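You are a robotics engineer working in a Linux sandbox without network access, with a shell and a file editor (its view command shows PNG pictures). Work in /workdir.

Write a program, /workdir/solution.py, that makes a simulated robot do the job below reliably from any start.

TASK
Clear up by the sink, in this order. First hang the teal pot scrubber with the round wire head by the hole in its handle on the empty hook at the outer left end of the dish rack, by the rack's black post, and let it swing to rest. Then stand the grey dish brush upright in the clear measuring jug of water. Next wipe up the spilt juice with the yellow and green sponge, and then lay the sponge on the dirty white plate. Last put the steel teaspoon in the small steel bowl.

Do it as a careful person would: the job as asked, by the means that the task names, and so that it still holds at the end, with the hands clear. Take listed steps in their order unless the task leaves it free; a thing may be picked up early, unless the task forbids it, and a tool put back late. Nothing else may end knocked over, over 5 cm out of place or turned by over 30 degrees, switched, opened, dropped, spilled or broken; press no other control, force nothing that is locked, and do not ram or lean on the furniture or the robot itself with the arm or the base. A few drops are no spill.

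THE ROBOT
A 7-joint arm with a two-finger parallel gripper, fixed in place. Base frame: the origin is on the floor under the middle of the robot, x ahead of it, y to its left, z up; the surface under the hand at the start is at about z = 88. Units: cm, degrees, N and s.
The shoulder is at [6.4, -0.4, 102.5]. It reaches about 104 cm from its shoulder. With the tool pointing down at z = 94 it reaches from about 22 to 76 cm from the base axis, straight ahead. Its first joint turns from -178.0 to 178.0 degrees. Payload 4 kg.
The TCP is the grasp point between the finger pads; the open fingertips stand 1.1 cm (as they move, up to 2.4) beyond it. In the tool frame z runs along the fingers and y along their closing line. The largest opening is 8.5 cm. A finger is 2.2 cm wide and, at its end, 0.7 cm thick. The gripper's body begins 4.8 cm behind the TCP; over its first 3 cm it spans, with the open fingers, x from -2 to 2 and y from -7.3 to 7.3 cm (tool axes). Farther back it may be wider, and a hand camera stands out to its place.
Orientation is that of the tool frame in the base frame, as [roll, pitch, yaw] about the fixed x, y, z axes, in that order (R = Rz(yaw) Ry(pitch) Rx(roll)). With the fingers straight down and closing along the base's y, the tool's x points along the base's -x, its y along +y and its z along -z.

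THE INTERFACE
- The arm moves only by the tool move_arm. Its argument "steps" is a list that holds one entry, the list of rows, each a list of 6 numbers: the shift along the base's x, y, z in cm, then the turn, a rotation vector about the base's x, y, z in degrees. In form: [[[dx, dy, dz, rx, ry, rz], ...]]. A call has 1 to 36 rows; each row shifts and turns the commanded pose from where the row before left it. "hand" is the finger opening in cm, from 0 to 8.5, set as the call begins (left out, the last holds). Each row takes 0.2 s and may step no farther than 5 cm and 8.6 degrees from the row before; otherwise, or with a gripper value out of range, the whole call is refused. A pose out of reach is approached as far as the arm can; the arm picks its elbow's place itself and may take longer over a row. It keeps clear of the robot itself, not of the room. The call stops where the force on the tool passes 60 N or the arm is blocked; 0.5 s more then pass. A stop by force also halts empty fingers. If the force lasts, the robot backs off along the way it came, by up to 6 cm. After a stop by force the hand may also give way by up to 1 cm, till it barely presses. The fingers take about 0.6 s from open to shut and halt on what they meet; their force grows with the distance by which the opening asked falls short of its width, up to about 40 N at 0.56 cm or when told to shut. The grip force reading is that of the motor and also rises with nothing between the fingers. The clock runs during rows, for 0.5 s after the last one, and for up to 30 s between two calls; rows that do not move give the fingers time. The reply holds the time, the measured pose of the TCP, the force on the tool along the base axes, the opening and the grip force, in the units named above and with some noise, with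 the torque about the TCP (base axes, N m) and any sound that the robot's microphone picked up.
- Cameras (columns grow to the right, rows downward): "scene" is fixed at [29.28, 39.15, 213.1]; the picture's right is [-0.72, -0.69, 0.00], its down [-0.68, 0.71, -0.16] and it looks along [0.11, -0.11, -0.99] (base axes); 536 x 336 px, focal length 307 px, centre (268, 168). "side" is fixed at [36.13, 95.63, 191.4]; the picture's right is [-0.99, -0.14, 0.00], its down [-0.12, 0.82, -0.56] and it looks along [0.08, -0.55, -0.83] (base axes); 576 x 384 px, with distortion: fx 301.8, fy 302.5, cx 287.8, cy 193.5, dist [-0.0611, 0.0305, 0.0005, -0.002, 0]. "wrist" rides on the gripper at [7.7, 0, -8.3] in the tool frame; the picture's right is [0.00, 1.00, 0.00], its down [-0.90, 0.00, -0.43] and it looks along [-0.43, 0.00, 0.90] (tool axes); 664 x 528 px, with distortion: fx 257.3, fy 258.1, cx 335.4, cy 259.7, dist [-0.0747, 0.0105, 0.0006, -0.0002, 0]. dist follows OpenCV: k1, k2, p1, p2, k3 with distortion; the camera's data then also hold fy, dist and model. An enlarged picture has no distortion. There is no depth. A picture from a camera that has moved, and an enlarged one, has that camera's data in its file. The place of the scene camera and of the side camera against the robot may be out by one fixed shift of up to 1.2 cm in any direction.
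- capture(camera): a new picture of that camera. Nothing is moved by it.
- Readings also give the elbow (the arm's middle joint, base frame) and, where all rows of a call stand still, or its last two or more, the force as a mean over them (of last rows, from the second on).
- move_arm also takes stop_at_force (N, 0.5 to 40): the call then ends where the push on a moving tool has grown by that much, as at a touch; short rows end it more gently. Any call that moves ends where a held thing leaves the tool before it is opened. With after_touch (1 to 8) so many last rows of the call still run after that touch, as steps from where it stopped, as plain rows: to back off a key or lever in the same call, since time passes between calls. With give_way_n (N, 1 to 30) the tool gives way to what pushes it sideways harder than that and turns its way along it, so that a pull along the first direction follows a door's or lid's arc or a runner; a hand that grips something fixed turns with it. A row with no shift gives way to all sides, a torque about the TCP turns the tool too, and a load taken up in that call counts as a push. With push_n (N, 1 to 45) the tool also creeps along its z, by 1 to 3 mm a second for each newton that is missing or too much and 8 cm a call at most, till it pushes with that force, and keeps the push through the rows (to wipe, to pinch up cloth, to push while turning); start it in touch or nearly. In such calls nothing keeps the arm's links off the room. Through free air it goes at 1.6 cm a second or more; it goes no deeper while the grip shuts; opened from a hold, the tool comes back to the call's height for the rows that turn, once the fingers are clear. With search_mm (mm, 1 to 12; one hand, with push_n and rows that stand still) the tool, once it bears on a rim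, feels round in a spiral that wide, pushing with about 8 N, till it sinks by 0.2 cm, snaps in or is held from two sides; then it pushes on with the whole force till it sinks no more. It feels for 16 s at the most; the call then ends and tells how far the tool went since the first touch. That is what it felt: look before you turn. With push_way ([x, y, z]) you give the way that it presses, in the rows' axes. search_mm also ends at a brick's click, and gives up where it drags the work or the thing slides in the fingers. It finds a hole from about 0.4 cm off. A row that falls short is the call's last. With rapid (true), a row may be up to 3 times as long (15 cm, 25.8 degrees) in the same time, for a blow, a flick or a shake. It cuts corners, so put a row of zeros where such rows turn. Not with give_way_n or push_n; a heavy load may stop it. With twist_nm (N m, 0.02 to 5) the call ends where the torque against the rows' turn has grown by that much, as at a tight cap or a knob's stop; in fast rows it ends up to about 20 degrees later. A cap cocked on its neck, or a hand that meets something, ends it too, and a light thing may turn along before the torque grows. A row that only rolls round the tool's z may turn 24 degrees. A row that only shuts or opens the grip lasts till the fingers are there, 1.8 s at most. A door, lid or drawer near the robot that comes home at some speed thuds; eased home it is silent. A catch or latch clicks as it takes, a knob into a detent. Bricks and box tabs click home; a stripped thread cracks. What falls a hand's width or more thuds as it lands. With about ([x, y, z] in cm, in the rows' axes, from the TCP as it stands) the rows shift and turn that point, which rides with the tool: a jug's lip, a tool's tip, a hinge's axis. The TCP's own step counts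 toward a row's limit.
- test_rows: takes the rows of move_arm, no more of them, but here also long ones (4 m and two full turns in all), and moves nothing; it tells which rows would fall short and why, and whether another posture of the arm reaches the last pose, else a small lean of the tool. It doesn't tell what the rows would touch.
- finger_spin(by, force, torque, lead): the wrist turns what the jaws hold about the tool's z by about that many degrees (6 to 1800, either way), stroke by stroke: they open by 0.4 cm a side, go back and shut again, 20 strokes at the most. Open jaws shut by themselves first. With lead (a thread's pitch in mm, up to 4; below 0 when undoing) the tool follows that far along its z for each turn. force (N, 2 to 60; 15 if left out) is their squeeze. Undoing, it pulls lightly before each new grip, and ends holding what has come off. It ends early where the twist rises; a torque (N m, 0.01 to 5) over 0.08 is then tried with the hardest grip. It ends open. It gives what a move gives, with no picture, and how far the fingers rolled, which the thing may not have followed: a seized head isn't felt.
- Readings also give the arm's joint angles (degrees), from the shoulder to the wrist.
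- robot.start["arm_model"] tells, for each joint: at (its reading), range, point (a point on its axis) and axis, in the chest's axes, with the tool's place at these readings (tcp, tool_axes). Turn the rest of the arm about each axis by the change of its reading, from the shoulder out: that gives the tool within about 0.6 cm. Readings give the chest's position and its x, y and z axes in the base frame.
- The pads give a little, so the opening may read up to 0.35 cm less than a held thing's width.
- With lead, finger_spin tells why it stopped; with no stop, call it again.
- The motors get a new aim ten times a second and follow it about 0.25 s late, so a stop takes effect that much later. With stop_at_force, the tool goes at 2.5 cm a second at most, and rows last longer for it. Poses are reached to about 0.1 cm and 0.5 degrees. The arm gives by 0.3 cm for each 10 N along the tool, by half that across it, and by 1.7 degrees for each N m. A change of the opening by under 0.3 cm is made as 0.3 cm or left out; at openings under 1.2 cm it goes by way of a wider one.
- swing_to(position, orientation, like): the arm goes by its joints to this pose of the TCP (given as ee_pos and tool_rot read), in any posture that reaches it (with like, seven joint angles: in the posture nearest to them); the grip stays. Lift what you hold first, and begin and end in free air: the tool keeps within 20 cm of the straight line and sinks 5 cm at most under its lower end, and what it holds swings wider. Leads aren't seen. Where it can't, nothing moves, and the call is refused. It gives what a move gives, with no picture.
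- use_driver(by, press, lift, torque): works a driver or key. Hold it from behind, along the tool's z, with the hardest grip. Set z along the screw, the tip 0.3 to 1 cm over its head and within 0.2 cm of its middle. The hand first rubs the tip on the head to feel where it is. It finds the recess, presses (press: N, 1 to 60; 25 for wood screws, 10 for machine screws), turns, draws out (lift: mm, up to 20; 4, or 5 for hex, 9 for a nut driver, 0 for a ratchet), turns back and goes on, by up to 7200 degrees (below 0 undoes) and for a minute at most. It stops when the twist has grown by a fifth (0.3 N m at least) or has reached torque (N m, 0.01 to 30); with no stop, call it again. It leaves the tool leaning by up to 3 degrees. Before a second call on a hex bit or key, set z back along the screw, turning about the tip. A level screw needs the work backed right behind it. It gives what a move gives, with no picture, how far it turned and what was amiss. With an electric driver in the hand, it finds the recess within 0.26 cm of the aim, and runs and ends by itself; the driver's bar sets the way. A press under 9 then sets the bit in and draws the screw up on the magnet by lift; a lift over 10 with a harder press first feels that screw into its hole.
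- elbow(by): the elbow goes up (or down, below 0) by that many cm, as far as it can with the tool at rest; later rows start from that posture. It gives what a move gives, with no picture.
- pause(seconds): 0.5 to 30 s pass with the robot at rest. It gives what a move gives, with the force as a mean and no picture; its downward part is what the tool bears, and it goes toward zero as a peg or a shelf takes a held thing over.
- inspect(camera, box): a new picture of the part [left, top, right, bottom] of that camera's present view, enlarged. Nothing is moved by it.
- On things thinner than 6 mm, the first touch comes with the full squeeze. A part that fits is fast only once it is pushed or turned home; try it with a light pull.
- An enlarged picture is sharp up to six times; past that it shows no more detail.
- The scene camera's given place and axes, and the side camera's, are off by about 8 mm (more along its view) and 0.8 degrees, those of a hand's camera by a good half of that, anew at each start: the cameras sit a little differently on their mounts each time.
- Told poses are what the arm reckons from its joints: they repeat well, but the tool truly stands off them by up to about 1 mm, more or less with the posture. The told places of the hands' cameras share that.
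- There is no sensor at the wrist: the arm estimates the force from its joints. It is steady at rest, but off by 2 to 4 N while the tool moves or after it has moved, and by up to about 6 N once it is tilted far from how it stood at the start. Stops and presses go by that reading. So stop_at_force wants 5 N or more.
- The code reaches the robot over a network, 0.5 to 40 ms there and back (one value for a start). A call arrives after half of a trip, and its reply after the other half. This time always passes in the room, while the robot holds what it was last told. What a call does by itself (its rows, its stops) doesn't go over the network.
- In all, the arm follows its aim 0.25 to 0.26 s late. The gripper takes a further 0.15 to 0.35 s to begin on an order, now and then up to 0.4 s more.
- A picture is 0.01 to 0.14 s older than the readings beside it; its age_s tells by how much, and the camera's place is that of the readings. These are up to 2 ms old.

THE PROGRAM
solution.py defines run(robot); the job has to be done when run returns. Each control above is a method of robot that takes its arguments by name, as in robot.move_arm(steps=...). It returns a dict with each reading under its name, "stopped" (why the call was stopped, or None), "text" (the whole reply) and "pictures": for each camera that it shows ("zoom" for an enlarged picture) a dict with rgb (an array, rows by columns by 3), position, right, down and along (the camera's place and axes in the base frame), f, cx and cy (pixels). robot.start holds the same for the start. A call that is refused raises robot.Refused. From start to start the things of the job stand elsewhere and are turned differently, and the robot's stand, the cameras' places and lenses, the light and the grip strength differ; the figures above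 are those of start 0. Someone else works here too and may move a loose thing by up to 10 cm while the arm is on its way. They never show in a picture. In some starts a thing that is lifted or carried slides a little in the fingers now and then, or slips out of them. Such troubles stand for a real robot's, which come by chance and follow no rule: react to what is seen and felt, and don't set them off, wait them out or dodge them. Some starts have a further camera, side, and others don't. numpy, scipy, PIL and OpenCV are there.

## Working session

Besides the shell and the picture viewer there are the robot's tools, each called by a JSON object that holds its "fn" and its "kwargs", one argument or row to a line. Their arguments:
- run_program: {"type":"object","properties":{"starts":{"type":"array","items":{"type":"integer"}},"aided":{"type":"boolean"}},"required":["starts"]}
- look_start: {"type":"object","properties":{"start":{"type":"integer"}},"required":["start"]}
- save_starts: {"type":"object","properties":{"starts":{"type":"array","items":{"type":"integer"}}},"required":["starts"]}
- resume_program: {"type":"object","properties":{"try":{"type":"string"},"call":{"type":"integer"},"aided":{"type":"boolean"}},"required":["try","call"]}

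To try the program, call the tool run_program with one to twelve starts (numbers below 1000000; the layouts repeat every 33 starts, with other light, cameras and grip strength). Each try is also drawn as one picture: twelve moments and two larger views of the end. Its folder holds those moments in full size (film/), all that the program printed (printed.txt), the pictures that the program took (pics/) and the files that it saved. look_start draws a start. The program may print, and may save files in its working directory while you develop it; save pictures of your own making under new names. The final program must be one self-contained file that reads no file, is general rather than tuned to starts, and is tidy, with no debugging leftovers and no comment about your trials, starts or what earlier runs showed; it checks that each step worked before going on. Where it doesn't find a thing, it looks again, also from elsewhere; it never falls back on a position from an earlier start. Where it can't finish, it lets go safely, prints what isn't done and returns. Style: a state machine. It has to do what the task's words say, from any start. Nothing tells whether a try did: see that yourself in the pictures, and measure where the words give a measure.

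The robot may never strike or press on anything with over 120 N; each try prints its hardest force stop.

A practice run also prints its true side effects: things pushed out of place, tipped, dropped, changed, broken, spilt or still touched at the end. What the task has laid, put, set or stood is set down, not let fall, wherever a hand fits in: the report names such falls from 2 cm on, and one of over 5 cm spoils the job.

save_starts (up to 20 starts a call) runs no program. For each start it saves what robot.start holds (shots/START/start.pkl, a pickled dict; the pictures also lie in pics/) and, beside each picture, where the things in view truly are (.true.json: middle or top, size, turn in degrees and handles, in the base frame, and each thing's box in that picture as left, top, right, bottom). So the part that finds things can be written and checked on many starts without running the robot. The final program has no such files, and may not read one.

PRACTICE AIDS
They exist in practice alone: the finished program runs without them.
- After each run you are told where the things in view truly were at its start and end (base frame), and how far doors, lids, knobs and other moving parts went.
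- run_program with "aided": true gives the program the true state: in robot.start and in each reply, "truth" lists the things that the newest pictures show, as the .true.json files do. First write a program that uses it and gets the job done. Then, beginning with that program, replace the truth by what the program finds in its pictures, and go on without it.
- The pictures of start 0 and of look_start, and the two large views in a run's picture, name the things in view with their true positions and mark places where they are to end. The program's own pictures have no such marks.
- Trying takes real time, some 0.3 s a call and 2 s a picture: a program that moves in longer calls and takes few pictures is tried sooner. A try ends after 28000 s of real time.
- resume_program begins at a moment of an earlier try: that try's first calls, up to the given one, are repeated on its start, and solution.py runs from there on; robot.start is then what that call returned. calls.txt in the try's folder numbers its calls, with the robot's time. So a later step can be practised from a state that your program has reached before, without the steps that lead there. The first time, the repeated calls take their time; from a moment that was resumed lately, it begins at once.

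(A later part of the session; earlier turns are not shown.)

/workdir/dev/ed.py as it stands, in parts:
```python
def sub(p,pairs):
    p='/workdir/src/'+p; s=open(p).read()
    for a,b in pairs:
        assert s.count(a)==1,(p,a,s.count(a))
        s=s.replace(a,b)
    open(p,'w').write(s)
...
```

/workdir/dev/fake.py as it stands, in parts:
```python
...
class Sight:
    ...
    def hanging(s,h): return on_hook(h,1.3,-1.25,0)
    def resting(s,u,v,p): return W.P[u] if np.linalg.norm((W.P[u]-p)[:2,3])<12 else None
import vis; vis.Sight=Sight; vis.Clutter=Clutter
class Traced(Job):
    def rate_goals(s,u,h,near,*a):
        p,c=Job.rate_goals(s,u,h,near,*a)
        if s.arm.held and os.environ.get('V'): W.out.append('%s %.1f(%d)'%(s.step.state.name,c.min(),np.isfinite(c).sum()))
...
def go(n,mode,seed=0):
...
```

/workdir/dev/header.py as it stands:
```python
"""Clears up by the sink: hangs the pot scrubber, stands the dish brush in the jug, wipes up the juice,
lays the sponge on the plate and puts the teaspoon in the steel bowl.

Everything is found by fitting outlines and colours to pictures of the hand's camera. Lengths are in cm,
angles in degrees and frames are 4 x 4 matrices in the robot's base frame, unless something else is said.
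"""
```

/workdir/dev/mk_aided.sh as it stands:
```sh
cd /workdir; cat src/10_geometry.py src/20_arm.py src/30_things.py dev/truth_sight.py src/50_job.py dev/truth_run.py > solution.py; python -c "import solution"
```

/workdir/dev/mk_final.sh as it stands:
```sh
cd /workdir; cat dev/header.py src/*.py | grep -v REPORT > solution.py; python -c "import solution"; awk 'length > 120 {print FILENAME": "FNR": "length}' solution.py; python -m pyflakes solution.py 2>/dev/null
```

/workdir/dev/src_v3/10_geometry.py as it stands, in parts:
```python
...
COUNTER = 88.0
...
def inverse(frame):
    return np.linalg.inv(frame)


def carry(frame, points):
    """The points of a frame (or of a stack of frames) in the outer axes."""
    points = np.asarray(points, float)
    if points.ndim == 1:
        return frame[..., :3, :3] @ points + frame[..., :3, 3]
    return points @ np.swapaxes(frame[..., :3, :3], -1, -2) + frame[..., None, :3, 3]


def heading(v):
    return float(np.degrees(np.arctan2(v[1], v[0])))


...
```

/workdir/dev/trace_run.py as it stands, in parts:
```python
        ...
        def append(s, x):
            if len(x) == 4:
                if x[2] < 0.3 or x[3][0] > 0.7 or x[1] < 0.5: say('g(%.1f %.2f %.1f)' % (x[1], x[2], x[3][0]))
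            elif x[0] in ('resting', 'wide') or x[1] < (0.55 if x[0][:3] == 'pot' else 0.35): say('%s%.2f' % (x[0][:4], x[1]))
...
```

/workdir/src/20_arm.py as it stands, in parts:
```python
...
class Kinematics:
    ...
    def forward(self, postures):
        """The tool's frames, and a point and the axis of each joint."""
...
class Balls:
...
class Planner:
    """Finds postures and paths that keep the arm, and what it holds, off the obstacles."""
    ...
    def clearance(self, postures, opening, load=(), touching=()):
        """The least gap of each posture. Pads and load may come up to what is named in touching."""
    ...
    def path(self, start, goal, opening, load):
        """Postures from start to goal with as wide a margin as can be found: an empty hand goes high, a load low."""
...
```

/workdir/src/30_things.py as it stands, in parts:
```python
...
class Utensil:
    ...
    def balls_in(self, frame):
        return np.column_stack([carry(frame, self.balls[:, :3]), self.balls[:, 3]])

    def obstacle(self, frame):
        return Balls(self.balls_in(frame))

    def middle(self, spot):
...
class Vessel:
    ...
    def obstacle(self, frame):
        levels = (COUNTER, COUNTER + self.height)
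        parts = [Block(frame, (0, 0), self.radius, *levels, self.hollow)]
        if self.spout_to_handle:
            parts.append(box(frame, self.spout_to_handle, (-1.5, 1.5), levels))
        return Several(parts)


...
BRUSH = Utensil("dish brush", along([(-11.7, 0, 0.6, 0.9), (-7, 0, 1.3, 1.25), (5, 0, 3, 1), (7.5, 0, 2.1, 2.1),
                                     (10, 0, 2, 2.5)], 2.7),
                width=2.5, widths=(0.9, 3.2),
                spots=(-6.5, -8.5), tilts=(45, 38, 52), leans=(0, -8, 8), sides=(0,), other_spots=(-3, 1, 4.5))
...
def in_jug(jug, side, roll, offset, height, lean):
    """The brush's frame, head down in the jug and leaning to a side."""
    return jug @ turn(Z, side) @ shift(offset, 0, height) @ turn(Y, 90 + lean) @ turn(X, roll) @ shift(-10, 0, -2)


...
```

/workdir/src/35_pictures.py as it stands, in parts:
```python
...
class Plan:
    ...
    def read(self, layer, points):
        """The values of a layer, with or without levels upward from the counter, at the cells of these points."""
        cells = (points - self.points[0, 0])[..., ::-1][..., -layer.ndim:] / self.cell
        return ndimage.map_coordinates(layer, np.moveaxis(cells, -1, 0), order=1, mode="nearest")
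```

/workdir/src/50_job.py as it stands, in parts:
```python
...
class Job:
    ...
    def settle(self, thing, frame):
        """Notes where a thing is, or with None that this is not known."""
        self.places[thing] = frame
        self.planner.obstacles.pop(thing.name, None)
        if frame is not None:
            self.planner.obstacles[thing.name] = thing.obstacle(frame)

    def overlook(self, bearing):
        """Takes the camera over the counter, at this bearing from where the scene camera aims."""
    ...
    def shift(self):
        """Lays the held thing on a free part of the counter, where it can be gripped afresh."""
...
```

```bash
cd /workdir/dev; python - <<'EOF'
from ed import *
sub('30_things.py',[('''    def obstacle(self, frame):
        return Balls(self.balls_in(frame))
''','''    def obstacle(self, frame, margin=0.0):
        return Balls(self.balls_in(frame) + (0, 0, 0, margin))
''')])
sub('50_job.py',[('''            if frame is not None:
                self.settle(utensil, frame)
                return True
''','''            if frame is not None:
                self.places[utensil], self.planner.obstacles[utensil.name] = frame, utensil.obstacle(frame, margin=1.5)
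                return True
''')])
s=open('fake.py').read()
s=s.replace('''    def resting(s,u,v,p): return W.P[u] if np.linalg.norm((W.P[u]-p)[:2,3])<12 else None
''','''    def resting(s,u,v,p):
        if np.linalg.norm((W.P[u]-p)[:2,3])>12: return None
        if u is BRUSH: W.P[u]=in_jug(p,heading(-(inverse(p)@W.P[u])[:3,0]*-1)+W.g.uniform(-25,25),180,2.3,3.2,31)
        return W.P[u]
''')
open('fake.py','w').write(s)
EOF
python - <<'EOF'
import sys; sys.path.insert(0,'/workdir/dev')
from ds import *
p=shift(0,0,COUNTER); F=in_jug(p,30,180,-0.3,3.0,21); print(carry(F,[(10,0,2),(-11.7,0,0.6)]), heading(F[:3,0]))
F=in_jug(p,30,180,2.3,3.2,31); print(carry(F,[(10,0,2),(-11.7,0,0.6)]))
F=in_jug(p,30,180,-2.3,3.2,31); print(carry(F,[(10,0,2),(-11.7,0,0.6)]))
EOF
```

```text
[[ -0.26  -0.15  91.  ]
 [  7.61   4.39 110.76]] -150.0
[[  1.99   1.15  91.2 ]
 [ 12.71   7.34 109.08]]
[[ -1.99  -1.15  91.2 ]
 [  8.73   5.04 109.08]]
```

```bash
cd /workdir/dev; sed -i 's/heading(-(inverse(p)@W.P\[u\])\[:3,0\]\*-1)+W.g.uniform(-25,25),180,2.3,3.2,31)/heading(-(inverse(p)@W.P[u])[:3,0])+W.g.uniform(-25,25),180,-2.3,3.2,31)/' fake.py; grep -n "in_jug" fake.py; export OMP_NUM_THREADS=1 OPENBLAS_NUM_THREADS=1; time (python fake.py none 0 "range(0,33,2)" > /tmp/f0 2>&1 & python fake.py none 0 "range(1,33,2)" > /tmp/f1 2>&1; wait); cat /tmp/f0 /tmp/f1
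```

```text
75:        if u is BRUSH: W.P[u]=in_jug(p,heading(-(inverse(p)@W.P[u])[:3,0])+W.g.uniform(-25,25),180,-2.3,3.2,31)
4 0 SHIFT dish brush | 
6 0 SHIFT dish brush | 
24 0  | put: no clear path
26 0 SHIFT dish brush | 
1 0 SHIFT dish brush | 
21 0 SHIFT dish brush | 
real	3m22.499s
user	6m17.399s
sys	0m0.802s
```

```bash
cd /workdir; cat runs/059_start161/printed.txt; echo; cat runs/060_start161/printed.txt | cut -c1-600; awk '{print $1,$2,$4}' runs/059_start161/calls.txt | sed -n 55,230p | tr '\n' ';' | cut -c1-3500
```

```text
stand: the dish brush has slid in the fingers
stand: the arm fell short of its goal
stand: the dish brush has slid in the fingers
shift: the dish brush has slid in the fingers
stand: the brush did not go into the jug
stand: the dish brush has slid in the fingers

SURVEY@0 teaspoon? FIND_HOOK@11 PICK@21 STOPPED@34(stopped in row 5: the held thing left the tool; the commande; [32. -8. 96.] [-180.   -0.  -90.] q [-17.   1.   1. 123.   0.  56. -72.] f [ 2. -1. -0.])
pick: the pot scrubber slipped out of the fingers
RECOVER@34 PICK@38 HANG@49 CHECK@66 PICK@74 slid(1.2,3) STAND@89 slid(1.2,4) slid(1.1,4) slid(2.4,54) CHECK@112 rest0.47 PICK@119 WIPE@130 CHECK@139 LAY@141 CHECK@150 rest0.92 PICK@153 PUT@169 g(0.6 0.30 0.3) CHECK@181 rest0.39 PARK@185 tilt 122 clock 300 cpu 36
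55 89.1 capture;56 90.5 pause;57 90.5 capture;58 94.8 swing_to;59 97.0 swing_to;60 99.2 swing_to;61 100.4 swing_to;62 101.7 move_arm;63 101.7 capture;64 103.8 move_arm;65 106.1 move_arm;66 108.5 move_arm;67 108.5 capture;68 110.6 move_arm;69 111.7 pause;70 113.6 move_arm;71 113.6 capture;72 117.8 swing_to;73 117.8 capture;74 120.2 move_arm;75 120.2 capture;76 124.0 swing_to;77 124.0 capture;78 126.3 swing_to;79 126.3 capture;80 128.5 swing_to;81 128.5 capture;82 129.0 capture;83 132.9 swing_to;84 133.0 capture;85 135.7 swing_to;86 135.7 capture;87 138.5 swing_to;88 138.6 capture;89 141.4 swing_to;90 141.5 capture;91 143.2 swing_to;92 143.3 capture;93 145.6 swing_to;94 145.6 capture;95 147.1 move_arm;96 147.1 capture;97 150.5 move_arm;98 150.5 capture;99 153.4 swing_to;100 153.4 capture;101 155.9 swing_to;102 155.9 capture;103 158.3 swing_to;104 158.4 capture;105 158.9 capture;106 167.0 swing_to;107 167.0 capture;108 168.3 swing_to;109 168.4 capture;110 169.7 swing_to;111 169.7 capture;112 172.2 swing_to;113 172.2 capture;114 176.4 move_arm;115 176.4 capture;116 179.8 swing_to;117 179.8 capture;118 182.7 swing_to;119 182.7 capture;120 186.9 move_arm;121 187.0 capture;122 190.0 swing_to;123 190.0 capture;124 190.4 capture;125 194.5 swing_to;126 194.5 capture;127 197.5 swing_to;128 197.5 capture;129 200.1 swing_to;130 200.2 capture;131 202.8 swing_to;132 202.8 capture;133 205.2 move_arm;134 205.2 capture;135 209.7 move_arm;136 209.8 capture;137 212.1 move_arm;138 212.2 capture;139 215.2 swing_to;140 215.2 capture;141 217.6 swing_to;142 217.7 capture;143 220.2 swing_to;144 220.2 capture;145 222.7 swing_to;146 222.7 capture;147 223.3 capture;148 223.6 inspect;149 227.1 swing_to;150 227.1 capture;151 229.6 swing_to;152 229.7 capture;153 232.2 swing_to;154 232.2 capture;155 234.8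 swing_to;156 234.8 capture;157 237.3 swing_to;158 237.3 capture;159 240.7 swing_to;160 240.7 capture;161 242.7 swing_to;162 242.7 capture;163 245.2 move_arm;164 245.3 capture;165 246.6 move_arm;166 253.8 move_arm;167 255.7 move_arm;168 258.9 move_arm;169 258.9 capture;170 261.3 swing_to;171 261.4 capture;172 263.6 swing_to;173 263.6 capture;174 265.9 swing_to;175 265.9 capture;176 266.4 capture;177 272.5 swing_to;178 272.6 capture;179 275.6 swing_to;180 275.6 capture;181 278.2 swing_to;182 278.3 capture;183 282.4 swing_to;184 282.4 capture;185 285.5 swing_to;186 285.5 capture;187 287.7 swing_to;188 287.7 capture;189 292.3 move_arm;190 296.1 move_arm;191 297.4 move_arm;192 298.5 move_arm;193 300.4 move_arm;194 304.3 swing_to;195 307.0 swing_to;196 308.5 swing_to;197 309.6 move_arm;198 309.6 capture;199 312.9 swing_to;200 313.6 move_arm;201 313.6 capture;202 315.2 move_arm;203 317.8 move_arm;204 320.2 move_arm;205 320.3 capture;206 322.1 move_arm;207 323.2 pause;208 325.1 move_arm;209 325.1 capture;210 329.3 swing_to;211 329.3 capture;212 332.6 swing_to;213 332.6 capture;214 334.6 swing_to;215 334.6 capture;216 336.1 swing_to;217 336.1 capture;218 340.1 swing_to;219 340.1 capture;220 343.6 swing_to;221 343.7 capture;222 347.1 move_arm;223 347.1 capture;224 350.2 swing_to;225 350.2 capture;226 352.9 swing_to;227 352.9 capture;228 355.4 swing_to;229 355.4 capture;230 359.0 move_arm;
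```

```bash
cd /workdir/dev; export OMP_NUM_THREADS=1 OPENBLAS_NUM_THREADS=1; cat > t93.py <<'EOF'
import fake; from fake import *
P=Planner.path
def path(s,a,b,o,load):
    try: return P(s,a,b,o,load)
    except Trouble:
        print('ends',s.kinematics.forward(np.array([a,b]))[0][:,:3,3],np.degrees([a,b]),file=sys.stderr)
        obs=s.obstacles
        for k,v in obs.items():
            s.obstacles={k:v}; c=s.clearance(np.array([a,b]),o,load)
            if c.min()<6: print(k,c,file=sys.stderr)
        s.obstacles=obs; print({k.name:v[:3,3] for k,v in fake.W.P.items()},file=sys.stderr); raise
Planner.path=path
for seed in range(3): go(24,'none',seed)
EOF
python t93.py
```

```text
24 0  | put: no clear pathends [[ 29.24  41.32  94.94]
 [ 79.09  -6.97 102.21]] [[  60.51   27.22    0.01   89.24    0.02   63.53   81.49]
 [  12.66   66.8    -0.05   15.95 -132.04  -94.97   63.57]]
counter [3.67 7.87]
mast head [ 5.99 18.42]
shelf [18.45  0.18]
hanging utensils [18.45  1.72]
measuring jug [18.45  3.37]
steel bowl [18.45  5.88]
hook [18.45  4.53]
pot scrubber [18.45  4.75]
dish brush [18.45  5.01]
{'pot scrubber': array([ 86.49,   7.95, 114.74]), 'dish brush': array([63.61,  2.19, 98.74]), 'sponge': array([42.4, 63. , 88.3]), 'teaspoon': array([29.8, 40.9, 88. ]), 'measuring jug': array([61.79, -2.  , 88.  ]), 'plate': array([42.4, 63. , 88. ]), 'steel bowl': array([81.6, -5. , 88. ]), 'beaker': array([64.5, 29.6, 88. ])}
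ends [[ 63.62 -12.27 107.23]
 [ 79.09  -6.97 102.21]] [[ -16.94   22.69    0.01   77.93  -10.85   57.65  104.29]
 [  12.66   66.8    -0.05   15.95 -132.04  -94.97   63.57]]
shelf [5.64 0.18]
hanging utensils [18.44  1.72]
measuring jug [2.71 3.37]
hook [18.44  4.53]
pot scrubber [18.44  4.75]
dish brush [6.07 5.01]
steel bowl [15.19  5.88]
{'pot scrubber': array([ 86.49,   7.95, 114.74]), 'dish brush': array([63.61,  2.19, 98.74]), 'sponge': array([42.4, 63. , 88.3]), 'teaspoon': array([29.8, 40.9, 88. ]), 'measuring jug': array([61.79, -2.  , 88.  ]), 'plate': array([42.4, 63. , 88. ]), 'steel bowl': array([81.6, -5. , 88. ]), 'beaker': array([64.5, 29.6, 88. ])}
```

```bash
cd /workdir; sh dev/mk_final.sh; python dev/lint.py | grep -v "unused method Job"; cp solution.py dev/final_v5.py; wc solution.py
```

```text
unused top: []
unused attrs []
['                print(f"{state.name.lower()}: {trouble}")', '            print(f"not done: {step.words}")']
  1952  11602 100076 solution.py
```

{"fn": "run_program", "kwargs": {
  "starts": [169,170,171,172,173,174,175,176,177,178,189,200]
}}

```text
start 169: the program ran to its end; ended at 292 s after 182 calls; force stops 0; side effects: none; picture: runs/063_start169/film.png
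truly, at the start (base frame, cm): pot scrubber middle [31.5, -7.1, 89.4], turned 0.0 degrees; can opener hook top [81.0, -17.0, 116.7], turned -90.0 degrees; dish brush middle [59.6, 40.7, 90.0], turned 107.0 degrees; sponge middle [56.5, 17.8, 89.6]; lunch plate middle [36.1, 35.1, 89.0], turned -163.0 degrees; teaspoon middle [23.3, 8.5, 88.7], turned -97.0 degrees; steel bowl middle [76.5, -30.0, 90.7], turned -90.0 degrees; plastic beaker middle [59.5, 4.6, 97.7], turned -90.0 degrees; plastic beaker middle [59.5, 4.6, 94.3], turned -90.0 degrees; measuring jug middle [51.8, -11.8, 95.2], turned 83.0 degrees; sugar jar lid middle [66.7, 2.7, 98.1], turned -90.0 degrees; salt spoon middle [67.1, -4.3, 97.6], turned -115.0 degrees; salt jar lid middle [67.1, -4.3, 98.3], turned -90.0 degrees
truly, at the end (base frame, cm): pot scrubber middle [80.8, -17.0, 105.3], turned 89.0 degrees; can opener hook top [81.0, -17.0, 116.7], turned -90.0 degrees; dish brush middle [49.9, -10.7, 99.1], turned -59.0 degrees; sponge middle [35.9, 35.2, 90.2]; lunch plate middle [36.1, 35.1, 89.0], turned -163.0 degrees; teaspoon middle [74.5, -32.1, 91.9], turned 54.0 degrees; steel bowl middle [76.5, -30.0, 90.7], turned -90.0 degrees; measuring jug middle [51.8, -11.8, 95.2], turned 83.0 degrees; rice bowl middle [74.6, -26.9, 128.1], turned -66.0 degrees; patterned bowl middle [74.6, -30.9, 127.3], turned 94.0 degrees; marbled dish middle [75.3, -36.8, 128.6], turned 96.0 degrees; salt spoon middle [67.1, -4.3, 97.6], turned -115.0 degrees; salt jar lid middle [67.1, -4.3, 98.3], turned -90.0 degrees; plastic beaker middle [59.5, 4.6, 97.7], turned -90.0 degrees
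truly, parts that move: tap spout turns from 0 (shut) to 35 (open) degrees: 0 at the start, 0 to 0 on the way, 0 at the end; cutlery drawer slides from 0 (shut) to 420 (open) mm: 0 at the start, 0 to 0 on the way, 0 at the end; utensil drawer slides from 0 (shut) to 420 (open) mm: 0 at the start, 0 to 0 on the way, 0 at the end; spray bottle trigger turns from 0 (shut) to 20 (open) degrees: -0 at the start, -0 to -0 on the way, -0 at the end; kettle switch turns from 0 (shut) to 14 (open) degrees: 0 at the start, 0 to 0 on the way, 0 at the end; tea drawer slides from 0 (shut) to 420 (open) mm: 0 at the start, 0 to 0 on the way, 0 at the end; kettle lid turns from 0 (shut) to 82 (open) degrees: -0 at the start, -0 to -0 on the way, -0 at the end; tap lever turns from 0 (shut) to 48 (open) degrees: 0 at the start, 0 to 0 on the way, 0 at the end

start 170: the program ran to its end; ended at 284 s after 173 calls; force stops 0; side effects: none; picture: runs/063_start170/film.png
truly, at the start (base frame, cm): pot scrubber middle [41.5, 17.9, 89.4], turned 0.0 degrees; can opener hook top [91.0, 8.0, 116.7], turned -90.0 degrees; dish brush middle [67.5, 47.2, 90.0], turned 1.0 degrees; sponge middle [60.0, 39.5, 89.6]; lunch plate middle [38.0, 55.2, 89.0], turned 84.0 degrees; teaspoon middle [36.0, 35.0, 88.7], turned -90.0 degrees; steel bowl middle [86.6, -5.0, 90.7], turned -90.0 degrees; measuring jug middle [57.4, 2.8, 95.2], turned 95.0 degrees
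truly, at the end (base frame, cm): pot scrubber middle [90.7, 8.0, 105.3], turned 84.0 degrees; can opener hook top [91.0, 8.0, 116.7], turned -90.0 degrees; dish brush middle [57.7, 3.8, 99.7], turned -90.0 degrees; sponge middle [38.1, 55.3, 90.2]; lunch plate middle [38.0, 55.2, 89.0], turned 84.0 degrees; teaspoon middle [87.9, -8.4, 92.1], turned 110.0 degrees; steel bowl middle [86.5, -5.0, 90.7], turned -90.0 degrees; measuring jug middle [57.4, 2.8, 95.2], turned 95.0 degrees; patterned bowl middle [84.6, -5.9, 127.3], turned 94.0 degrees; marbled dish middle [85.3, -11.8, 128.6], turned 96.0 degrees; rice bowl middle [84.6, -1.8, 128.1], turned -66.0 degrees
truly, parts that move: cutlery drawer slides from 0 (shut) to 420 (open) mm: 0 at the start, 0 to 0 on the way, 0 at the end; utensil drawer slides from 0 (shut) to 420 (open) mm: 0 at the start, 0 to 0 on the way, 0 at the end; spray bottle trigger turns from 0 (shut) to 20 (open) degrees: -0 at the start, -0 to -0 on the way, -0 at the end; tea drawer slides from 0 (shut) to 420 (open) mm: 0 at the start, 0 to 0 on the way, 0 at the end; tap spout turns from 0 (shut) to 35 (open) degrees: 0 at the start, 0 to 0 on the way, 0 at the end; tap lever turns from 0 (shut) to 48 (open) degrees: 0 at the start, 0 to 0 on the way, 0 at the end

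start 171: the program ran to its end; ended at 348 s after 204 calls; force stops 0; side effects: none; picture: runs/063_start171/film.png
truly, at the start (base frame, cm): pot scrubber middle [41.5, 12.9, 89.4], turned 0.0 degrees; can opener hook top [91.0, 3.0, 116.7], turned -90.0 degrees; dish brush middle [71.2, 50.3, 90.0], turned -94.0 degrees; sponge middle [60.7, 54.1, 89.6]; lunch plate middle [40.9, 52.9, 89.0], turned 171.0 degrees; teaspoon middle [33.0, 27.0, 88.7], turned -96.0 degrees; steel bowl middle [86.5, -10.0, 90.7], turned -90.0 degrees; measuring jug middle [63.5, -2.2, 95.2], turned -158.0 degrees
truly, at the end (base frame, cm): pot scrubber middle [90.7, 3.1, 105.3], turned 83.0 degrees; can opener hook top [91.0, 3.0, 116.7], turned -90.0 degrees; dish brush middle [64.3, 1.4, 99.1], turned -81.0 degrees; sponge middle [40.7, 52.9, 90.2]; lunch plate middle [40.9, 52.9, 89.0], turned 171.0 degrees; teaspoon middle [87.0, -6.0, 92.0], turned -117.0 degrees; steel bowl middle [86.0, -9.5, 90.7], turned -89.0 degrees; measuring jug middle [63.5, -2.2, 95.2], turned -158.0 degrees; patterned bowl middle [84.6, -10.9, 127.3], turned 94.0 degrees; rice bowl middle [84.6, -6.9, 128.1], turned -66.0 degrees; marbled dish middle [85.3, -16.8, 128.6], turned 96.0 degrees
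truly, parts that move: tap spout turns from 0 (shut) to 35 (open) degrees: 0 at the start, 0 to 0 on the way, 0 at the end; cutlery drawer slides from 0 (shut) to 420 (open) mm: 0 at the start, 0 to 0 on the way, 0 at the end; utensil drawer slides from 0 (shut) to 420 (open) mm: 0 at the start, 0 to 0 on the way, 0 at the end; spray bottle trigger turns from 0 (shut) to 20 (open) degrees: -0 at the start, -0 to -0 on the way, -0 at the end; tea drawer slides from 0 (shut) to 420 (open) mm: 0 at the start, 0 to 0 on the way, 0 at the end; kettle switch turns from 0 (shut) to 14 (open) degrees: 0 at the start, 0 to 0 on the way, 0 at the end; tap lever turns from 0 (shut) to 48 (open) degrees: 0 at the start, 0 to 0 on the way, 0 at the end

start 172: the program ran to its end; ended at 279 s after 184 calls; force stops 0; side effects: none; picture: runs/063_start172/film.png
truly, at the start (base frame, cm): pot scrubber middle [36.5, 7.9, 89.4], turned 0.0 degrees; can opener hook top [86.0, -2.0, 116.7], turned -90.0 degrees; dish brush middle [62.5, 37.2, 90.0], turned 1.0 degrees; sponge middle [57.0, 48.3, 89.6]; lunch plate middle [35.1, 49.2, 89.0], turned 105.0 degrees; teaspoon middle [29.1, 27.7, 88.7], turned 90.0 degrees; steel bowl middle [81.5, -15.0, 90.7], turned -90.0 degrees
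truly, at the end (base frame, cm): pot scrubber middle [85.7, -1.9, 105.3], turned 81.0 degrees; can opener hook top [86.0, -2.0, 116.7], turned -90.0 degrees; dish brush middle [55.3, -3.9, 99.1], turned -2.0 degrees; sponge middle [35.2, 49.1, 90.2]; lunch plate middle [35.1, 49.2, 89.0], turned 105.0 degrees; teaspoon middle [81.6, -19.2, 92.2], turned 113.0 degrees; steel bowl middle [81.5, -15.0, 90.7], turned -90.0 degrees; measuring jug middle [58.3, -5.5, 95.2], turned -92.0 degrees; patterned bowl middle [79.6, -15.9, 127.3], turned 94.0 degrees; rice bowl middle [79.6, -11.9, 128.1], turned -66.0 degrees; marbled dish middle [80.3, -21.8, 128.6], turned 96.0 degrees
truly, parts that move: cutlery drawer slides from 0 (shut) to 420 (open) mm: 0 at the start, 0 to 0 on the way, 0 at the end; utensil drawer slides from 0 (shut) to 420 (open) mm: 0 at the start, 0 to 0 on the way, 0 at the end; spray bottle trigger turns from 0 (shut) to 20 (open) degrees: -0 at the start, -0 to -0 on the way, -0 at the end; tea drawer slides from 0 (shut) to 420 (open) mm: 0 at the start, 0 to 0 on the way, 0 at the end; kettle switch turns from 0 (shut) to 14 (open) degrees: 0 at the start, 0 to 0 on the way, 0 at the end; tap spout turns from 0 (shut) to 35 (open) degrees: 0 at the start, 0 to 0 on the way, 0 at the end; tap lever turns from 0 (shut) to 48 (open) degrees: 0 at the start, 0 to 0 on the way, 0 at the end

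start 173: the program ran to its end; ended at 286 s after 176 calls; force stops 0; side effects: none; picture: runs/063_start173/film.png
truly, at the start (base frame, cm): pot scrubber middle [36.5, 17.9, 89.4], turned 0.0 degrees; can opener hook top [86.0, 8.0, 116.7], turned -90.0 degrees; dish brush middle [62.5, 47.2, 90.0], turned 1.0 degrees; sponge middle [49.4, 57.0, 89.6]; lunch plate middle [32.0, 64.6, 89.0], turned 89.0 degrees; teaspoon middle [31.3, 45.6, 88.7], turned 119.0 degrees; steel bowl middle [81.5, -5.0, 90.7], turned -90.0 degrees
truly, at the end (base frame, cm): pot scrubber middle [85.7, 8.0, 105.3], turned 91.0 degrees; can opener hook top [86.0, 8.0, 116.7], turned -90.0 degrees; dish brush middle [56.7, 13.4, 99.3], turned -60.0 degrees; sponge middle [32.0, 64.9, 90.2]; lunch plate middle [32.0, 64.6, 89.0], turned 89.0 degrees; teaspoon middle [82.5, -1.4, 92.0], turned -109.0 degrees; steel bowl middle [81.4, -4.7, 90.7], turned -88.0 degrees; patterned bowl middle [79.6, -5.9, 127.3], turned 94.0 degrees; rice bowl middle [79.6, -1.9, 128.1], turned -66.0 degrees; marbled dish middle [80.3, -11.8, 128.6], turned 96.0 degrees; measuring jug middle [58.6, 12.5, 95.2], turned 74.0 degrees; ribbed glass middle [84.4, -20.0, 130.3], turned -90.0 degrees; tap spout middle [79.2, -29.5, 114.0], turned to 0.0 degrees (shut 0.0, open 35.0)
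truly, parts that move: tap spout turns from 0 (shut) to 35 (open) degrees: 0 at the start, 0 to 0 on the way, 0 at the end; cutlery drawer slides from 0 (shut) to 420 (open) mm: 0 at the start, 0 to 0 on the way, 0 at the end; utensil drawer slides from 0 (shut) to 420 (open) mm: 0 at the start, 0 to 0 on the way, 0 at the end; spray bottle trigger turns from 0 (shut) to 20 (open) degrees: -0 at the start, -0 to -0 on the way, -0 at the end; tea drawer slides from 0 (shut) to 420 (open) mm: 0 at the start, 0 to 0 on the way, 0 at the end

start 174: the program ran to its end; ended at 286 s after 169 calls; force stops 0; side effects: none; picture: runs/063_start174/film.png
truly, at the start (base frame, cm): pot scrubber middle [36.5, 27.9, 89.4], turned 0.0 degrees; can opener hook top [86.0, 18.0, 116.7], turned -90.0 degrees; dish brush middle [62.5, 57.2, 90.0], turned 1.0 degrees; sponge middle [55.0, 49.5, 89.6]; lunch plate middle [43.8, 73.2, 89.0], turned 14.0 degrees; teaspoon middle [32.8, 48.2, 88.7], turned -70.0 degrees; steel bowl middle [81.6, 5.0, 90.7], turned -90.0 degrees
truly, at the end (base frame, cm): pot scrubber middle [85.7, 18.0, 105.3], turned 85.0 degrees; can opener hook top [86.0, 18.0, 116.7], turned -90.0 degrees; dish brush middle [53.2, 20.9, 99.8], turned -117.0 degrees; sponge middle [43.9, 73.2, 90.2]; lunch plate middle [43.8, 73.2, 89.0], turned 14.0 degrees; teaspoon middle [82.7, 1.8, 92.0], turned 109.0 degrees; steel bowl middle [81.6, 5.0, 90.7], turned -90.0 degrees; patterned bowl middle [79.6, 4.1, 127.3], turned 94.0 degrees; marbled dish middle [80.3, -1.8, 128.6], turned 96.0 degrees; rice bowl middle [79.6, 8.1, 128.1], turned -66.0 degrees; measuring jug middle [53.1, 17.8, 95.2], turned -39.0 degrees; tap spout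 middle [79.2, -19.5, 114.0], turned to 0.0 degrees (shut 0.0, open 35.0); ribbed glass middle [84.4, -10.0, 130.3], turned -90.0 degrees; ringed plate middle [79.4, -29.1, 131.8], turned 90.0 degrees
truly, parts that move: tap spout turns from 0 (shut) to 35 (open) degrees: 0 at the start, 0 to 0 on the way, 0 at the end; cutlery drawer slides from 0 (shut) to 420 (open) mm: 0 at the start, 0 to 0 on the way, 0 at the end; utensil drawer slides from 0 (shut) to 420 (open) mm: 0 at the start, 0 to 0 on the way, 0 at the end; spray bottle trigger turns from 0 (shut) to 20 (open) degrees: -0 at the start, -0 to -0 on the way, -0 at the end; tea drawer slides from 0 (shut) to 420 (open) mm: 0 at the start, 0 to 0 on the way, 0 at the end; kettle switch turns from 0 (shut) to 14 (open) degrees: 0 at the start, 0 to 0 on the way, 0 at the end; tap lever turns from 0 (shut) to 48 (open) degrees: 0 at the start, 0 to 0 on the way, 0 at the end

start 175: the program ran to its end; ended at 290 s after 174 calls; force stops 0; side effects: none; picture: runs/063_start175/film.png
truly, at the start (base frame, cm): pot scrubber middle [36.5, 17.9, 89.4], turned 0.0 degrees; can opener hook top [86.0, 8.0, 116.7], turned -90.0 degrees; dish brush middle [56.5, 58.6, 90.0], turned 114.0 degrees; sponge middle [55.0, 39.5, 89.6]; lunch plate middle [34.4, 59.3, 89.0], turned -80.0 degrees; teaspoon middle [26.1, 32.2, 88.7], turned 83.0 degrees; steel bowl middle [81.5, -5.0, 90.7], turned -90.0 degrees; measuring jug middle [51.2, 2.1, 95.2], turned 81.0 degrees; rice bowl middle [79.6, -1.9, 128.1], turned -66.0 degrees; patterned bowl middle [79.6, -5.9, 127.3], turned 94.0 degrees; marbled dish middle [80.3, -11.8, 128.6], turned 96.0 degrees
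truly, at the end (base frame, cm): pot scrubber middle [85.7, 8.0, 105.3], turned 90.0 degrees; can opener hook top [86.0, 8.0, 116.7], turned -90.0 degrees; dish brush middle [48.0, 1.5, 99.1], turned -17.0 degrees; sponge middle [34.4, 59.3, 90.2]; lunch plate middle [34.4, 59.3, 89.0], turned -80.0 degrees; teaspoon middle [82.6, -9.1, 92.2], turned 114.0 degrees; steel bowl middle [81.5, -5.0, 90.7], turned -90.0 degrees; measuring jug middle [51.2, 2.1, 95.2], turned 81.0 degrees; patterned bowl middle [79.6, -5.9, 127.3], turned 94.0 degrees; rice bowl middle [79.6, -1.9, 128.1], turned -66.0 degrees; marbled dish middle [80.3, -11.8, 128.6], turned 96.0 degrees; ribbed glass middle [84.4, -20.0, 130.3], turned -90.0 degrees; tap spout middle [79.2, -29.5, 114.0], turned to 0.0 degrees (shut 0.0, open 35.0)
truly, parts that move: tap spout turns from 0 (shut) to 35 (open) degrees: 0 at the start, 0 to 0 on the way, 0 at the end; cutlery drawer slides from 0 (shut) to 420 (open) mm: 0 at the start, 0 to 0 on the way, 0 at the end; utensil drawer slides from 0 (shut) to 420 (open) mm: 0 at the start, 0 to 0 on the way, 0 at the end; spray bottle trigger turns from 0 (shut) to 20 (open) degrees: -0 at the start, -0 to -0 on the way, -0 at the end; tea drawer slides from 0 (shut) to 420 (open) mm: 0 at the start, 0 to 0 on the way, 0 at the end; tap lever turns from 0 (shut) to 48 (open) degrees: 0 at the start, 0 to 0 on the way, 0 at the end

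start 176: the program ran to its end; ended at 325 s after 201 calls; force stops 0; side effects: none; picture: runs/063_start176/film.png
truly, at the start (base frame, cm): pot scrubber middle [38.5, -13.2, 89.4], turned -45.0 degrees; can opener hook top [66.5, -55.1, 116.7], turned -135.0 degrees; dish brush middle [77.6, -10.8, 90.0], turned -44.0 degrees; sponge middle [66.8, -10.9, 89.6]; lunch plate middle [77.5, 11.2, 89.0], turned 47.0 degrees; teaspoon middle [41.6, 0.3, 88.7], turned -133.0 degrees; steel bowl middle [54.1, -61.2, 90.7], turned -135.0 degrees; plastic beaker middle [66.5, -24.7, 97.7], turned -135.0 degrees
truly, at the end (base frame, cm): pot scrubber middle [66.3, -54.8, 105.3], turned 33.0 degrees; can opener hook top [66.5, -55.1, 116.7], turned -135.0 degrees; dish brush middle [46.3, -39.4, 99.1], turned -103.0 degrees; sponge middle [77.7, 11.2, 90.2]; lunch plate middle [77.5, 11.2, 89.0], turned 47.0 degrees; teaspoon middle [52.4, -64.7, 92.0], turned 67.0 degrees; steel bowl middle [53.8, -61.7, 90.7], turned -138.0 degrees; patterned bowl middle [52.1, -60.4, 127.3], turned 49.0 degrees; rice bowl middle [55.0, -57.6, 128.1], turned -111.0 degrees; marbled dish middle [48.4, -65.1, 128.6], turned 51.0 degrees; measuring jug middle [46.9, -43.2, 95.2], turned -32.0 degrees
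truly, parts that move: cutlery drawer slides from 0 (shut) to 420 (open) mm: 0 at the start, 0 to 0 on the way, 0 at the end; utensil drawer slides from 0 (shut) to 420 (open) mm: 0 at the start, 0 to 0 on the way, 0 at the end; spray bottle trigger turns from 0 (shut) to 20 (open) degrees: -0 at the start, -0 to -0 on the way, -0 at the end; tea drawer slides from 0 (shut) to 420 (open) mm: 0 at the start, 0 to 0 on the way, 0 at the end; kettle switch turns from 0 (shut) to 14 (open) degrees: 0 at the start, 0 to 0 on the way, 0 at the end; tap spout turns from 0 (shut) to 35 (open) degrees: 0 at the start, 0 to 0 on the way, 0 at the end; tap lever turns from 0 (shut) to 48 (open) degrees: 0 at the start, 0 to 0 on the way, 0 at the end
stand: the dish brush has slid in the fingers

start 177: the program ran to its end; ended at 300 s after 176 calls; force stops 0; side effects: none; picture: runs/063_start177/film.png
truly, at the start (base frame, cm): pot scrubber middle [36.5, 12.9, 89.4], turned 0.0 degrees; can opener hook top [86.0, 3.0, 116.7], turned -90.0 degrees; dish brush middle [62.5, 42.2, 90.0], turned 1.0 degrees; sponge middle [53.2, 31.5, 89.6]; lunch plate middle [36.1, 58.9, 89.0], turned -12.0 degrees; teaspoon middle [27.1, 28.1, 88.7], turned -107.0 degrees; steel bowl middle [81.5, -10.0, 90.7], turned -90.0 degrees
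truly, at the end (base frame, cm): pot scrubber middle [85.7, 3.0, 105.3], turned 84.0 degrees; can opener hook top [86.0, 3.0, 116.7], turned -90.0 degrees; dish brush middle [53.7, 1.7, 99.1], turned 3.0 degrees; sponge middle [36.3, 58.9, 90.2]; lunch plate middle [36.1, 58.9, 89.0], turned -12.0 degrees; teaspoon middle [81.5, -12.5, 91.8], turned 95.0 degrees; steel bowl middle [81.5, -10.0, 90.7], turned -90.0 degrees; measuring jug middle [57.2, 0.7, 95.2], turned -71.0 degrees; patterned bowl middle [79.6, -10.9, 127.3], turned 94.0 degrees; rice bowl middle [79.6, -6.9, 128.1], turned -66.0 degrees; marbled dish middle [80.3, -16.8, 128.6], turned 96.0 degrees; ribbed glass middle [84.4, -25.0, 130.3], turned -90.0 degrees
truly, parts that move: cutlery drawer slides from 0 (shut) to 420 (open) mm: 0 at the start, 0 to 0 on the way, 0 at the end; utensil drawer slides from 0 (shut) to 420 (open) mm: 0 at the start, 0 to 0 on the way, 0 at the end; tea drawer slides from 0 (shut) to 420 (open) mm: 0 at the start, 0 to 0 on the way, 0 at the end; tap spout turns from 0 (shut) to 35 (open) degrees: 0 at the start, 0 to 0 on the way, 0 at the end; tap lever turns from 0 (shut) to 48 (open) degrees: 0 at the start, 0 to 0 on the way, 0 at the end; spray bottle trigger turns from 0 (shut) to 20 (open) degrees: -0 at the start, -0 to -0 on the way, -0 at the end

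start 178: the program ran to its end; ended at 367 s after 228 calls; force stops 0; side effects: none; picture: runs/063_start178/film.png
truly, at the start (base frame, cm): pot scrubber middle [36.5, 7.9, 89.4], turned 0.0 degrees; can opener hook top [86.0, -2.0, 116.7], turned -90.0 degrees; dish brush middle [62.5, 37.2, 90.0], turned 1.0 degrees; sponge middle [59.3, 44.7, 89.6]; lunch plate middle [40.9, 53.2, 89.0], turned -12.0 degrees; teaspoon middle [29.3, 29.6, 88.7], turned 161.0 degrees; steel bowl middle [81.5, -15.0, 90.7], turned -90.0 degrees; measuring jug middle [61.7, -7.4, 95.2], turned -128.0 degrees; plastic beaker middle [64.5, 19.6, 97.7], turned -90.0 degrees; salt spoon middle [72.1, 10.7, 97.6], turned -115.0 degrees; rice bowl middle [79.6, -11.9, 128.1], turned -66.0 degrees; salt jar lid middle [72.1, 10.7, 98.3], turned -90.0 degrees; patterned bowl middle [79.6, -15.9, 127.3], turned 94.0 degrees
truly, at the end (base frame, cm): pot scrubber middle [85.5, -1.9, 105.4], turned 82.0 degrees; can opener hook top [86.0, -2.0, 116.7], turned -90.0 degrees; dish brush middle [60.6, -3.9, 99.1], turned -47.0 degrees; sponge middle [41.0, 53.3, 90.2]; lunch plate middle [40.9, 53.2, 89.0], turned -12.0 degrees; teaspoon middle [79.9, -18.0, 92.0], turned 67.0 degrees; steel bowl middle [81.0, -14.9, 90.7], turned -91.0 degrees; measuring jug middle [61.7, -7.4, 95.2], turned -128.0 degrees; patterned bowl middle [79.6, -15.9, 127.3], turned 94.0 degrees; rice bowl middle [79.6, -11.9, 128.1], turned -66.0 degrees; marbled dish middle [80.3, -21.8, 128.6], turned 96.0 degrees
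truly, parts that move: cutlery drawer slides from 0 (shut) to 420 (open) mm: 0 at the start, 0 to 0 on the way, 0 at the end; utensil drawer slides from 0 (shut) to 420 (open) mm: 0 at the start, 0 to 0 on the way, 0 at the end; spray bottle trigger turns from 0 (shut) to 20 (open) degrees: -0 at the start, -0 to -0 on the way, -0 at the end; tea drawer slides from 0 (shut) to 420 (open) mm: 0 at the start, 0 to 0 on the way, 0 at the end; kettle switch turns from 0 (shut) to 14 (open) degrees: 0 at the start, 0 to 0 on the way, 0 at the end; tap spout turns from 0 (shut) to 35 (open) degrees: 0 at the start, 0 to 0 on the way, 0 at the end; tap lever turns from 0 (shut) to 48 (open) degrees: 0 at the start, 0 to 0 on the way, 0 at the end

start 189: the program ran to its end; ended at 323 s after 189 calls; force stops 0; side effects: none; picture: runs/063_start189/film.png
truly, at the start (base frame, cm): pot scrubber middle [36.5, 17.9, 89.4], turned 0.0 degrees; can opener hook top [86.0, 8.0, 116.7], turned -90.0 degrees; dish brush middle [66.1, 58.3, 90.0], turned 83.0 degrees; sponge middle [55.0, 39.5, 89.6]; lunch plate middle [42.4, 63.0, 89.0], turned -9.0 degrees; teaspoon middle [29.8, 40.9, 88.7], turned -38.0 degrees; steel bowl middle [81.5, -5.0, 90.7], turned -90.0 degrees; measuring jug middle [63.0, -2.8, 95.2], turned -30.0 degrees; rice bowl middle [79.6, -1.9, 128.1], turned -66.0 degrees; patterned bowl middle [79.6, -5.9, 127.3], turned 94.0 degrees; salt spoon middle [72.1, 20.7, 97.6], turned -115.0 degrees
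truly, at the end (base frame, cm): pot scrubber middle [85.8, 8.0, 105.3], turned 80.0 degrees; can opener hook top [86.0, 8.0, 116.7], turned -90.0 degrees; dish brush middle [61.4, 0.8, 99.2], turned -94.0 degrees; sponge middle [42.3, 63.0, 90.2]; lunch plate middle [42.4, 63.0, 89.0], turned -9.0 degrees; teaspoon middle [79.4, -7.5, 91.9], turned 65.0 degrees; steel bowl middle [81.0, -5.0, 90.7], turned -92.0 degrees; patterned bowl middle [79.6, -5.9, 127.3], turned 94.0 degrees; rice bowl middle [79.6, -1.9, 128.1], turned -66.0 degrees; measuring jug middle [62.9, -2.7, 95.2], turned -31.0 degrees; marbled dish middle [80.3, -11.8, 128.6], turned 96.0 degrees; ribbed glass middle [84.4, -20.0, 130.3], turned -90.0 degrees; tap spout middle [79.2, -29.5, 114.0], turned to 0.0 degrees (shut 0.0, open 35.0)
truly, parts that move: tap spout turns from 0 (shut) to 35 (open) degrees: 0 at the start, 0 to 0 on the way, 0 at the end; cutlery drawer slides from 0 (shut) to 420 (open) mm: 0 at the start, 0 to 0 on the way, 0 at the end; utensil drawer slides from 0 (shut) to 420 (open) mm: 0 at the start, 0 to 0 on the way, 0 at the end; spray bottle trigger turns from 0 (shut) to 20 (open) degrees: -0 at the start, -0 to -0 on the way, -0 at the end; tea drawer slides from 0 (shut) to 420 (open) mm: 0 at the start, 0 to 0 on the way, 0 at the end; kettle switch turns from 0 (shut) to 14 (open) degrees: 0 at the start, 0 to 0 on the way, 0 at the end; tap lever turns from 0 (shut) to 48 (open) degrees: 0 at the start, 0 to 0 on the way, 0 at the end

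start 200: the program ran to its end; ended at 288 s after 173 calls; force stops 0; side effects: none; picture: runs/063_start200/film.png
truly, at the start (base frame, cm): pot scrubber middle [41.5, 17.9, 89.4], turned 0.0 degrees; can opener hook top [91.0, 8.0, 116.7], turned -90.0 degrees; dish brush middle [67.5, 47.2, 90.0], turned 1.0 degrees; sponge middle [64.0, 39.5, 89.6]; lunch plate middle [59.1, 63.2, 89.0], turned -86.0 degrees; teaspoon middle [32.5, 30.0, 88.7], turned -93.0 degrees; steel bowl middle [86.6, -5.0, 90.7], turned -90.0 degrees; measuring jug middle [57.0, 11.9, 95.2], turned -58.0 degrees
truly, at the end (base frame, cm): pot scrubber middle [90.7, 8.1, 105.3], turned 78.0 degrees; can opener hook top [91.0, 8.0, 116.7], turned -90.0 degrees; dish brush middle [58.0, 14.9, 99.8], turned -131.0 degrees; sponge middle [59.0, 63.1, 90.2]; lunch plate middle [59.1, 63.2, 89.0], turned -86.0 degrees; teaspoon middle [87.9, -8.2, 92.0], turned 110.0 degrees; steel bowl middle [86.5, -5.0, 90.7], turned -90.0 degrees; measuring jug middle [57.0, 11.9, 95.2], turned -58.0 degrees; patterned bowl middle [84.6, -5.9, 127.3], turned 94.0 degrees; marbled dish middle [85.3, -11.8, 128.6], turned 96.0 degrees; rice bowl middle [84.6, -1.8, 128.1], turned -66.0 degrees
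truly, parts that move: cutlery drawer slides from 0 (shut) to 420 (open) mm: 0 at the start, 0 to 0 on the way, 0 at the end; utensil drawer slides from 0 (shut) to 420 (open) mm: 0 at the start, 0 to 0 on the way, 0 at the end; tap spout turns from 0 (shut) to 35 (open) degrees: 0 at the start, 0 to 0 on the way, 0 at the end; tea drawer slides from 0 (shut) to 420 (open) mm: 0 at the start, 0 to 0 on the way, 0 at the end; kettle switch turns from 0 (shut) to 14 (open) degrees: 0 at the start, 0 to 0 on the way, 0 at the end; spray bottle trigger turns from 0 (shut) to 20 (open) degrees: -0 at the start, -0 to -0 on the way, -0 at the end; tap lever turns from 0 (shut) to 48 (open) degrees: 0 at the start, 0 to 0 on the way, 0 at the end
```

```bash
cd /workdir; ls runs/063_start169/film; python - <<'EOF'
import cv2,glob,numpy as np
for d in sorted(glob.glob('runs/063_*'))[:1]:
    for f in sorted(glob.glob(d+'/film/*')): print(f,cv2.imread(f).shape)
    print(cv2.imread(d+'/film.png').shape)
EOF
cat runs/063_*/printed.txt
```

```text
00_0s.png
01_17s.png
02_42s.png
03_59s.png
04_77s.png
05_95s.png
06_119s.png
07_145s.png
08_175s.png
09_207s.png
10_249s.png
11_292s.png
runs/063_start169/film/00_0s.png (400, 640, 3)
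runs/063_start169/film/01_17s.png (400, 640, 3)
runs/063_start169/film/02_42s.png (400, 640, 3)
runs/063_start169/film/03_59s.png (400, 640, 3)
runs/063_start169/film/04_77s.png (400, 640, 3)
runs/063_start169/film/05_95s.png (400, 640, 3)
runs/063_start169/film/06_119s.png (400, 640, 3)
runs/063_start169/film/07_145s.png (400, 640, 3)
runs/063_start169/film/08_175s.png (400, 640, 3)
runs/063_start169/film/09_207s.png (400, 640, 3)
runs/063_start169/film/10_249s.png (400, 640, 3)
runs/063_start169/film/11_292s.png (400, 640, 3)
(1000, 1280, 3)
stand: the dish brush has slid in the fingers
```

View /workdir/runs/063_start200/film.png

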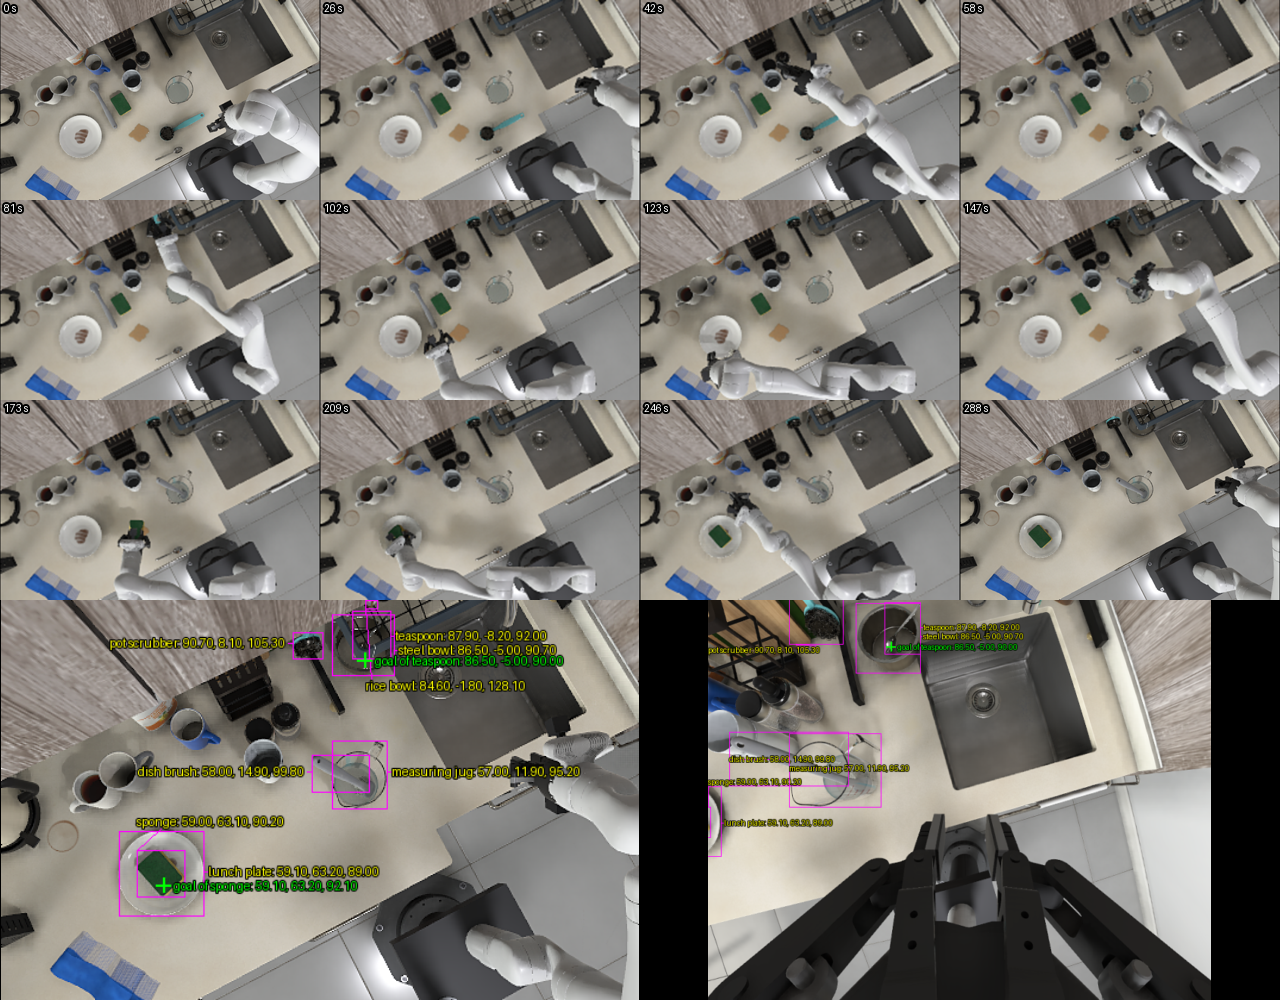

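```bash
cd /workdir; cat > dev/ends.py <<'EOF'
import cv2,glob,numpy as np,sys
ims=[]
for d in sorted(glob.glob(f'/workdir/runs/{sys.argv[1]}_*')):
    im=cv2.imread(sorted(glob.glob(d+'/film/*'))[-1]); im=cv2.resize(im,(512,320),interpolation=cv2.INTER_AREA)
    cv2.putText(im,d.split('start')[1],(5,310),0,.7,(0,0,255),2); ims.append(im)
while len(ims)%3: ims.append(ims[0]*0)
cv2.imwrite('/workdir/view/ends.png',np.vstack([np.hstack(ims[i:i+3]) for i in range(0,len(ims),3)]))
EOF
python dev/ends.py 063
```

```text
(no output)
```

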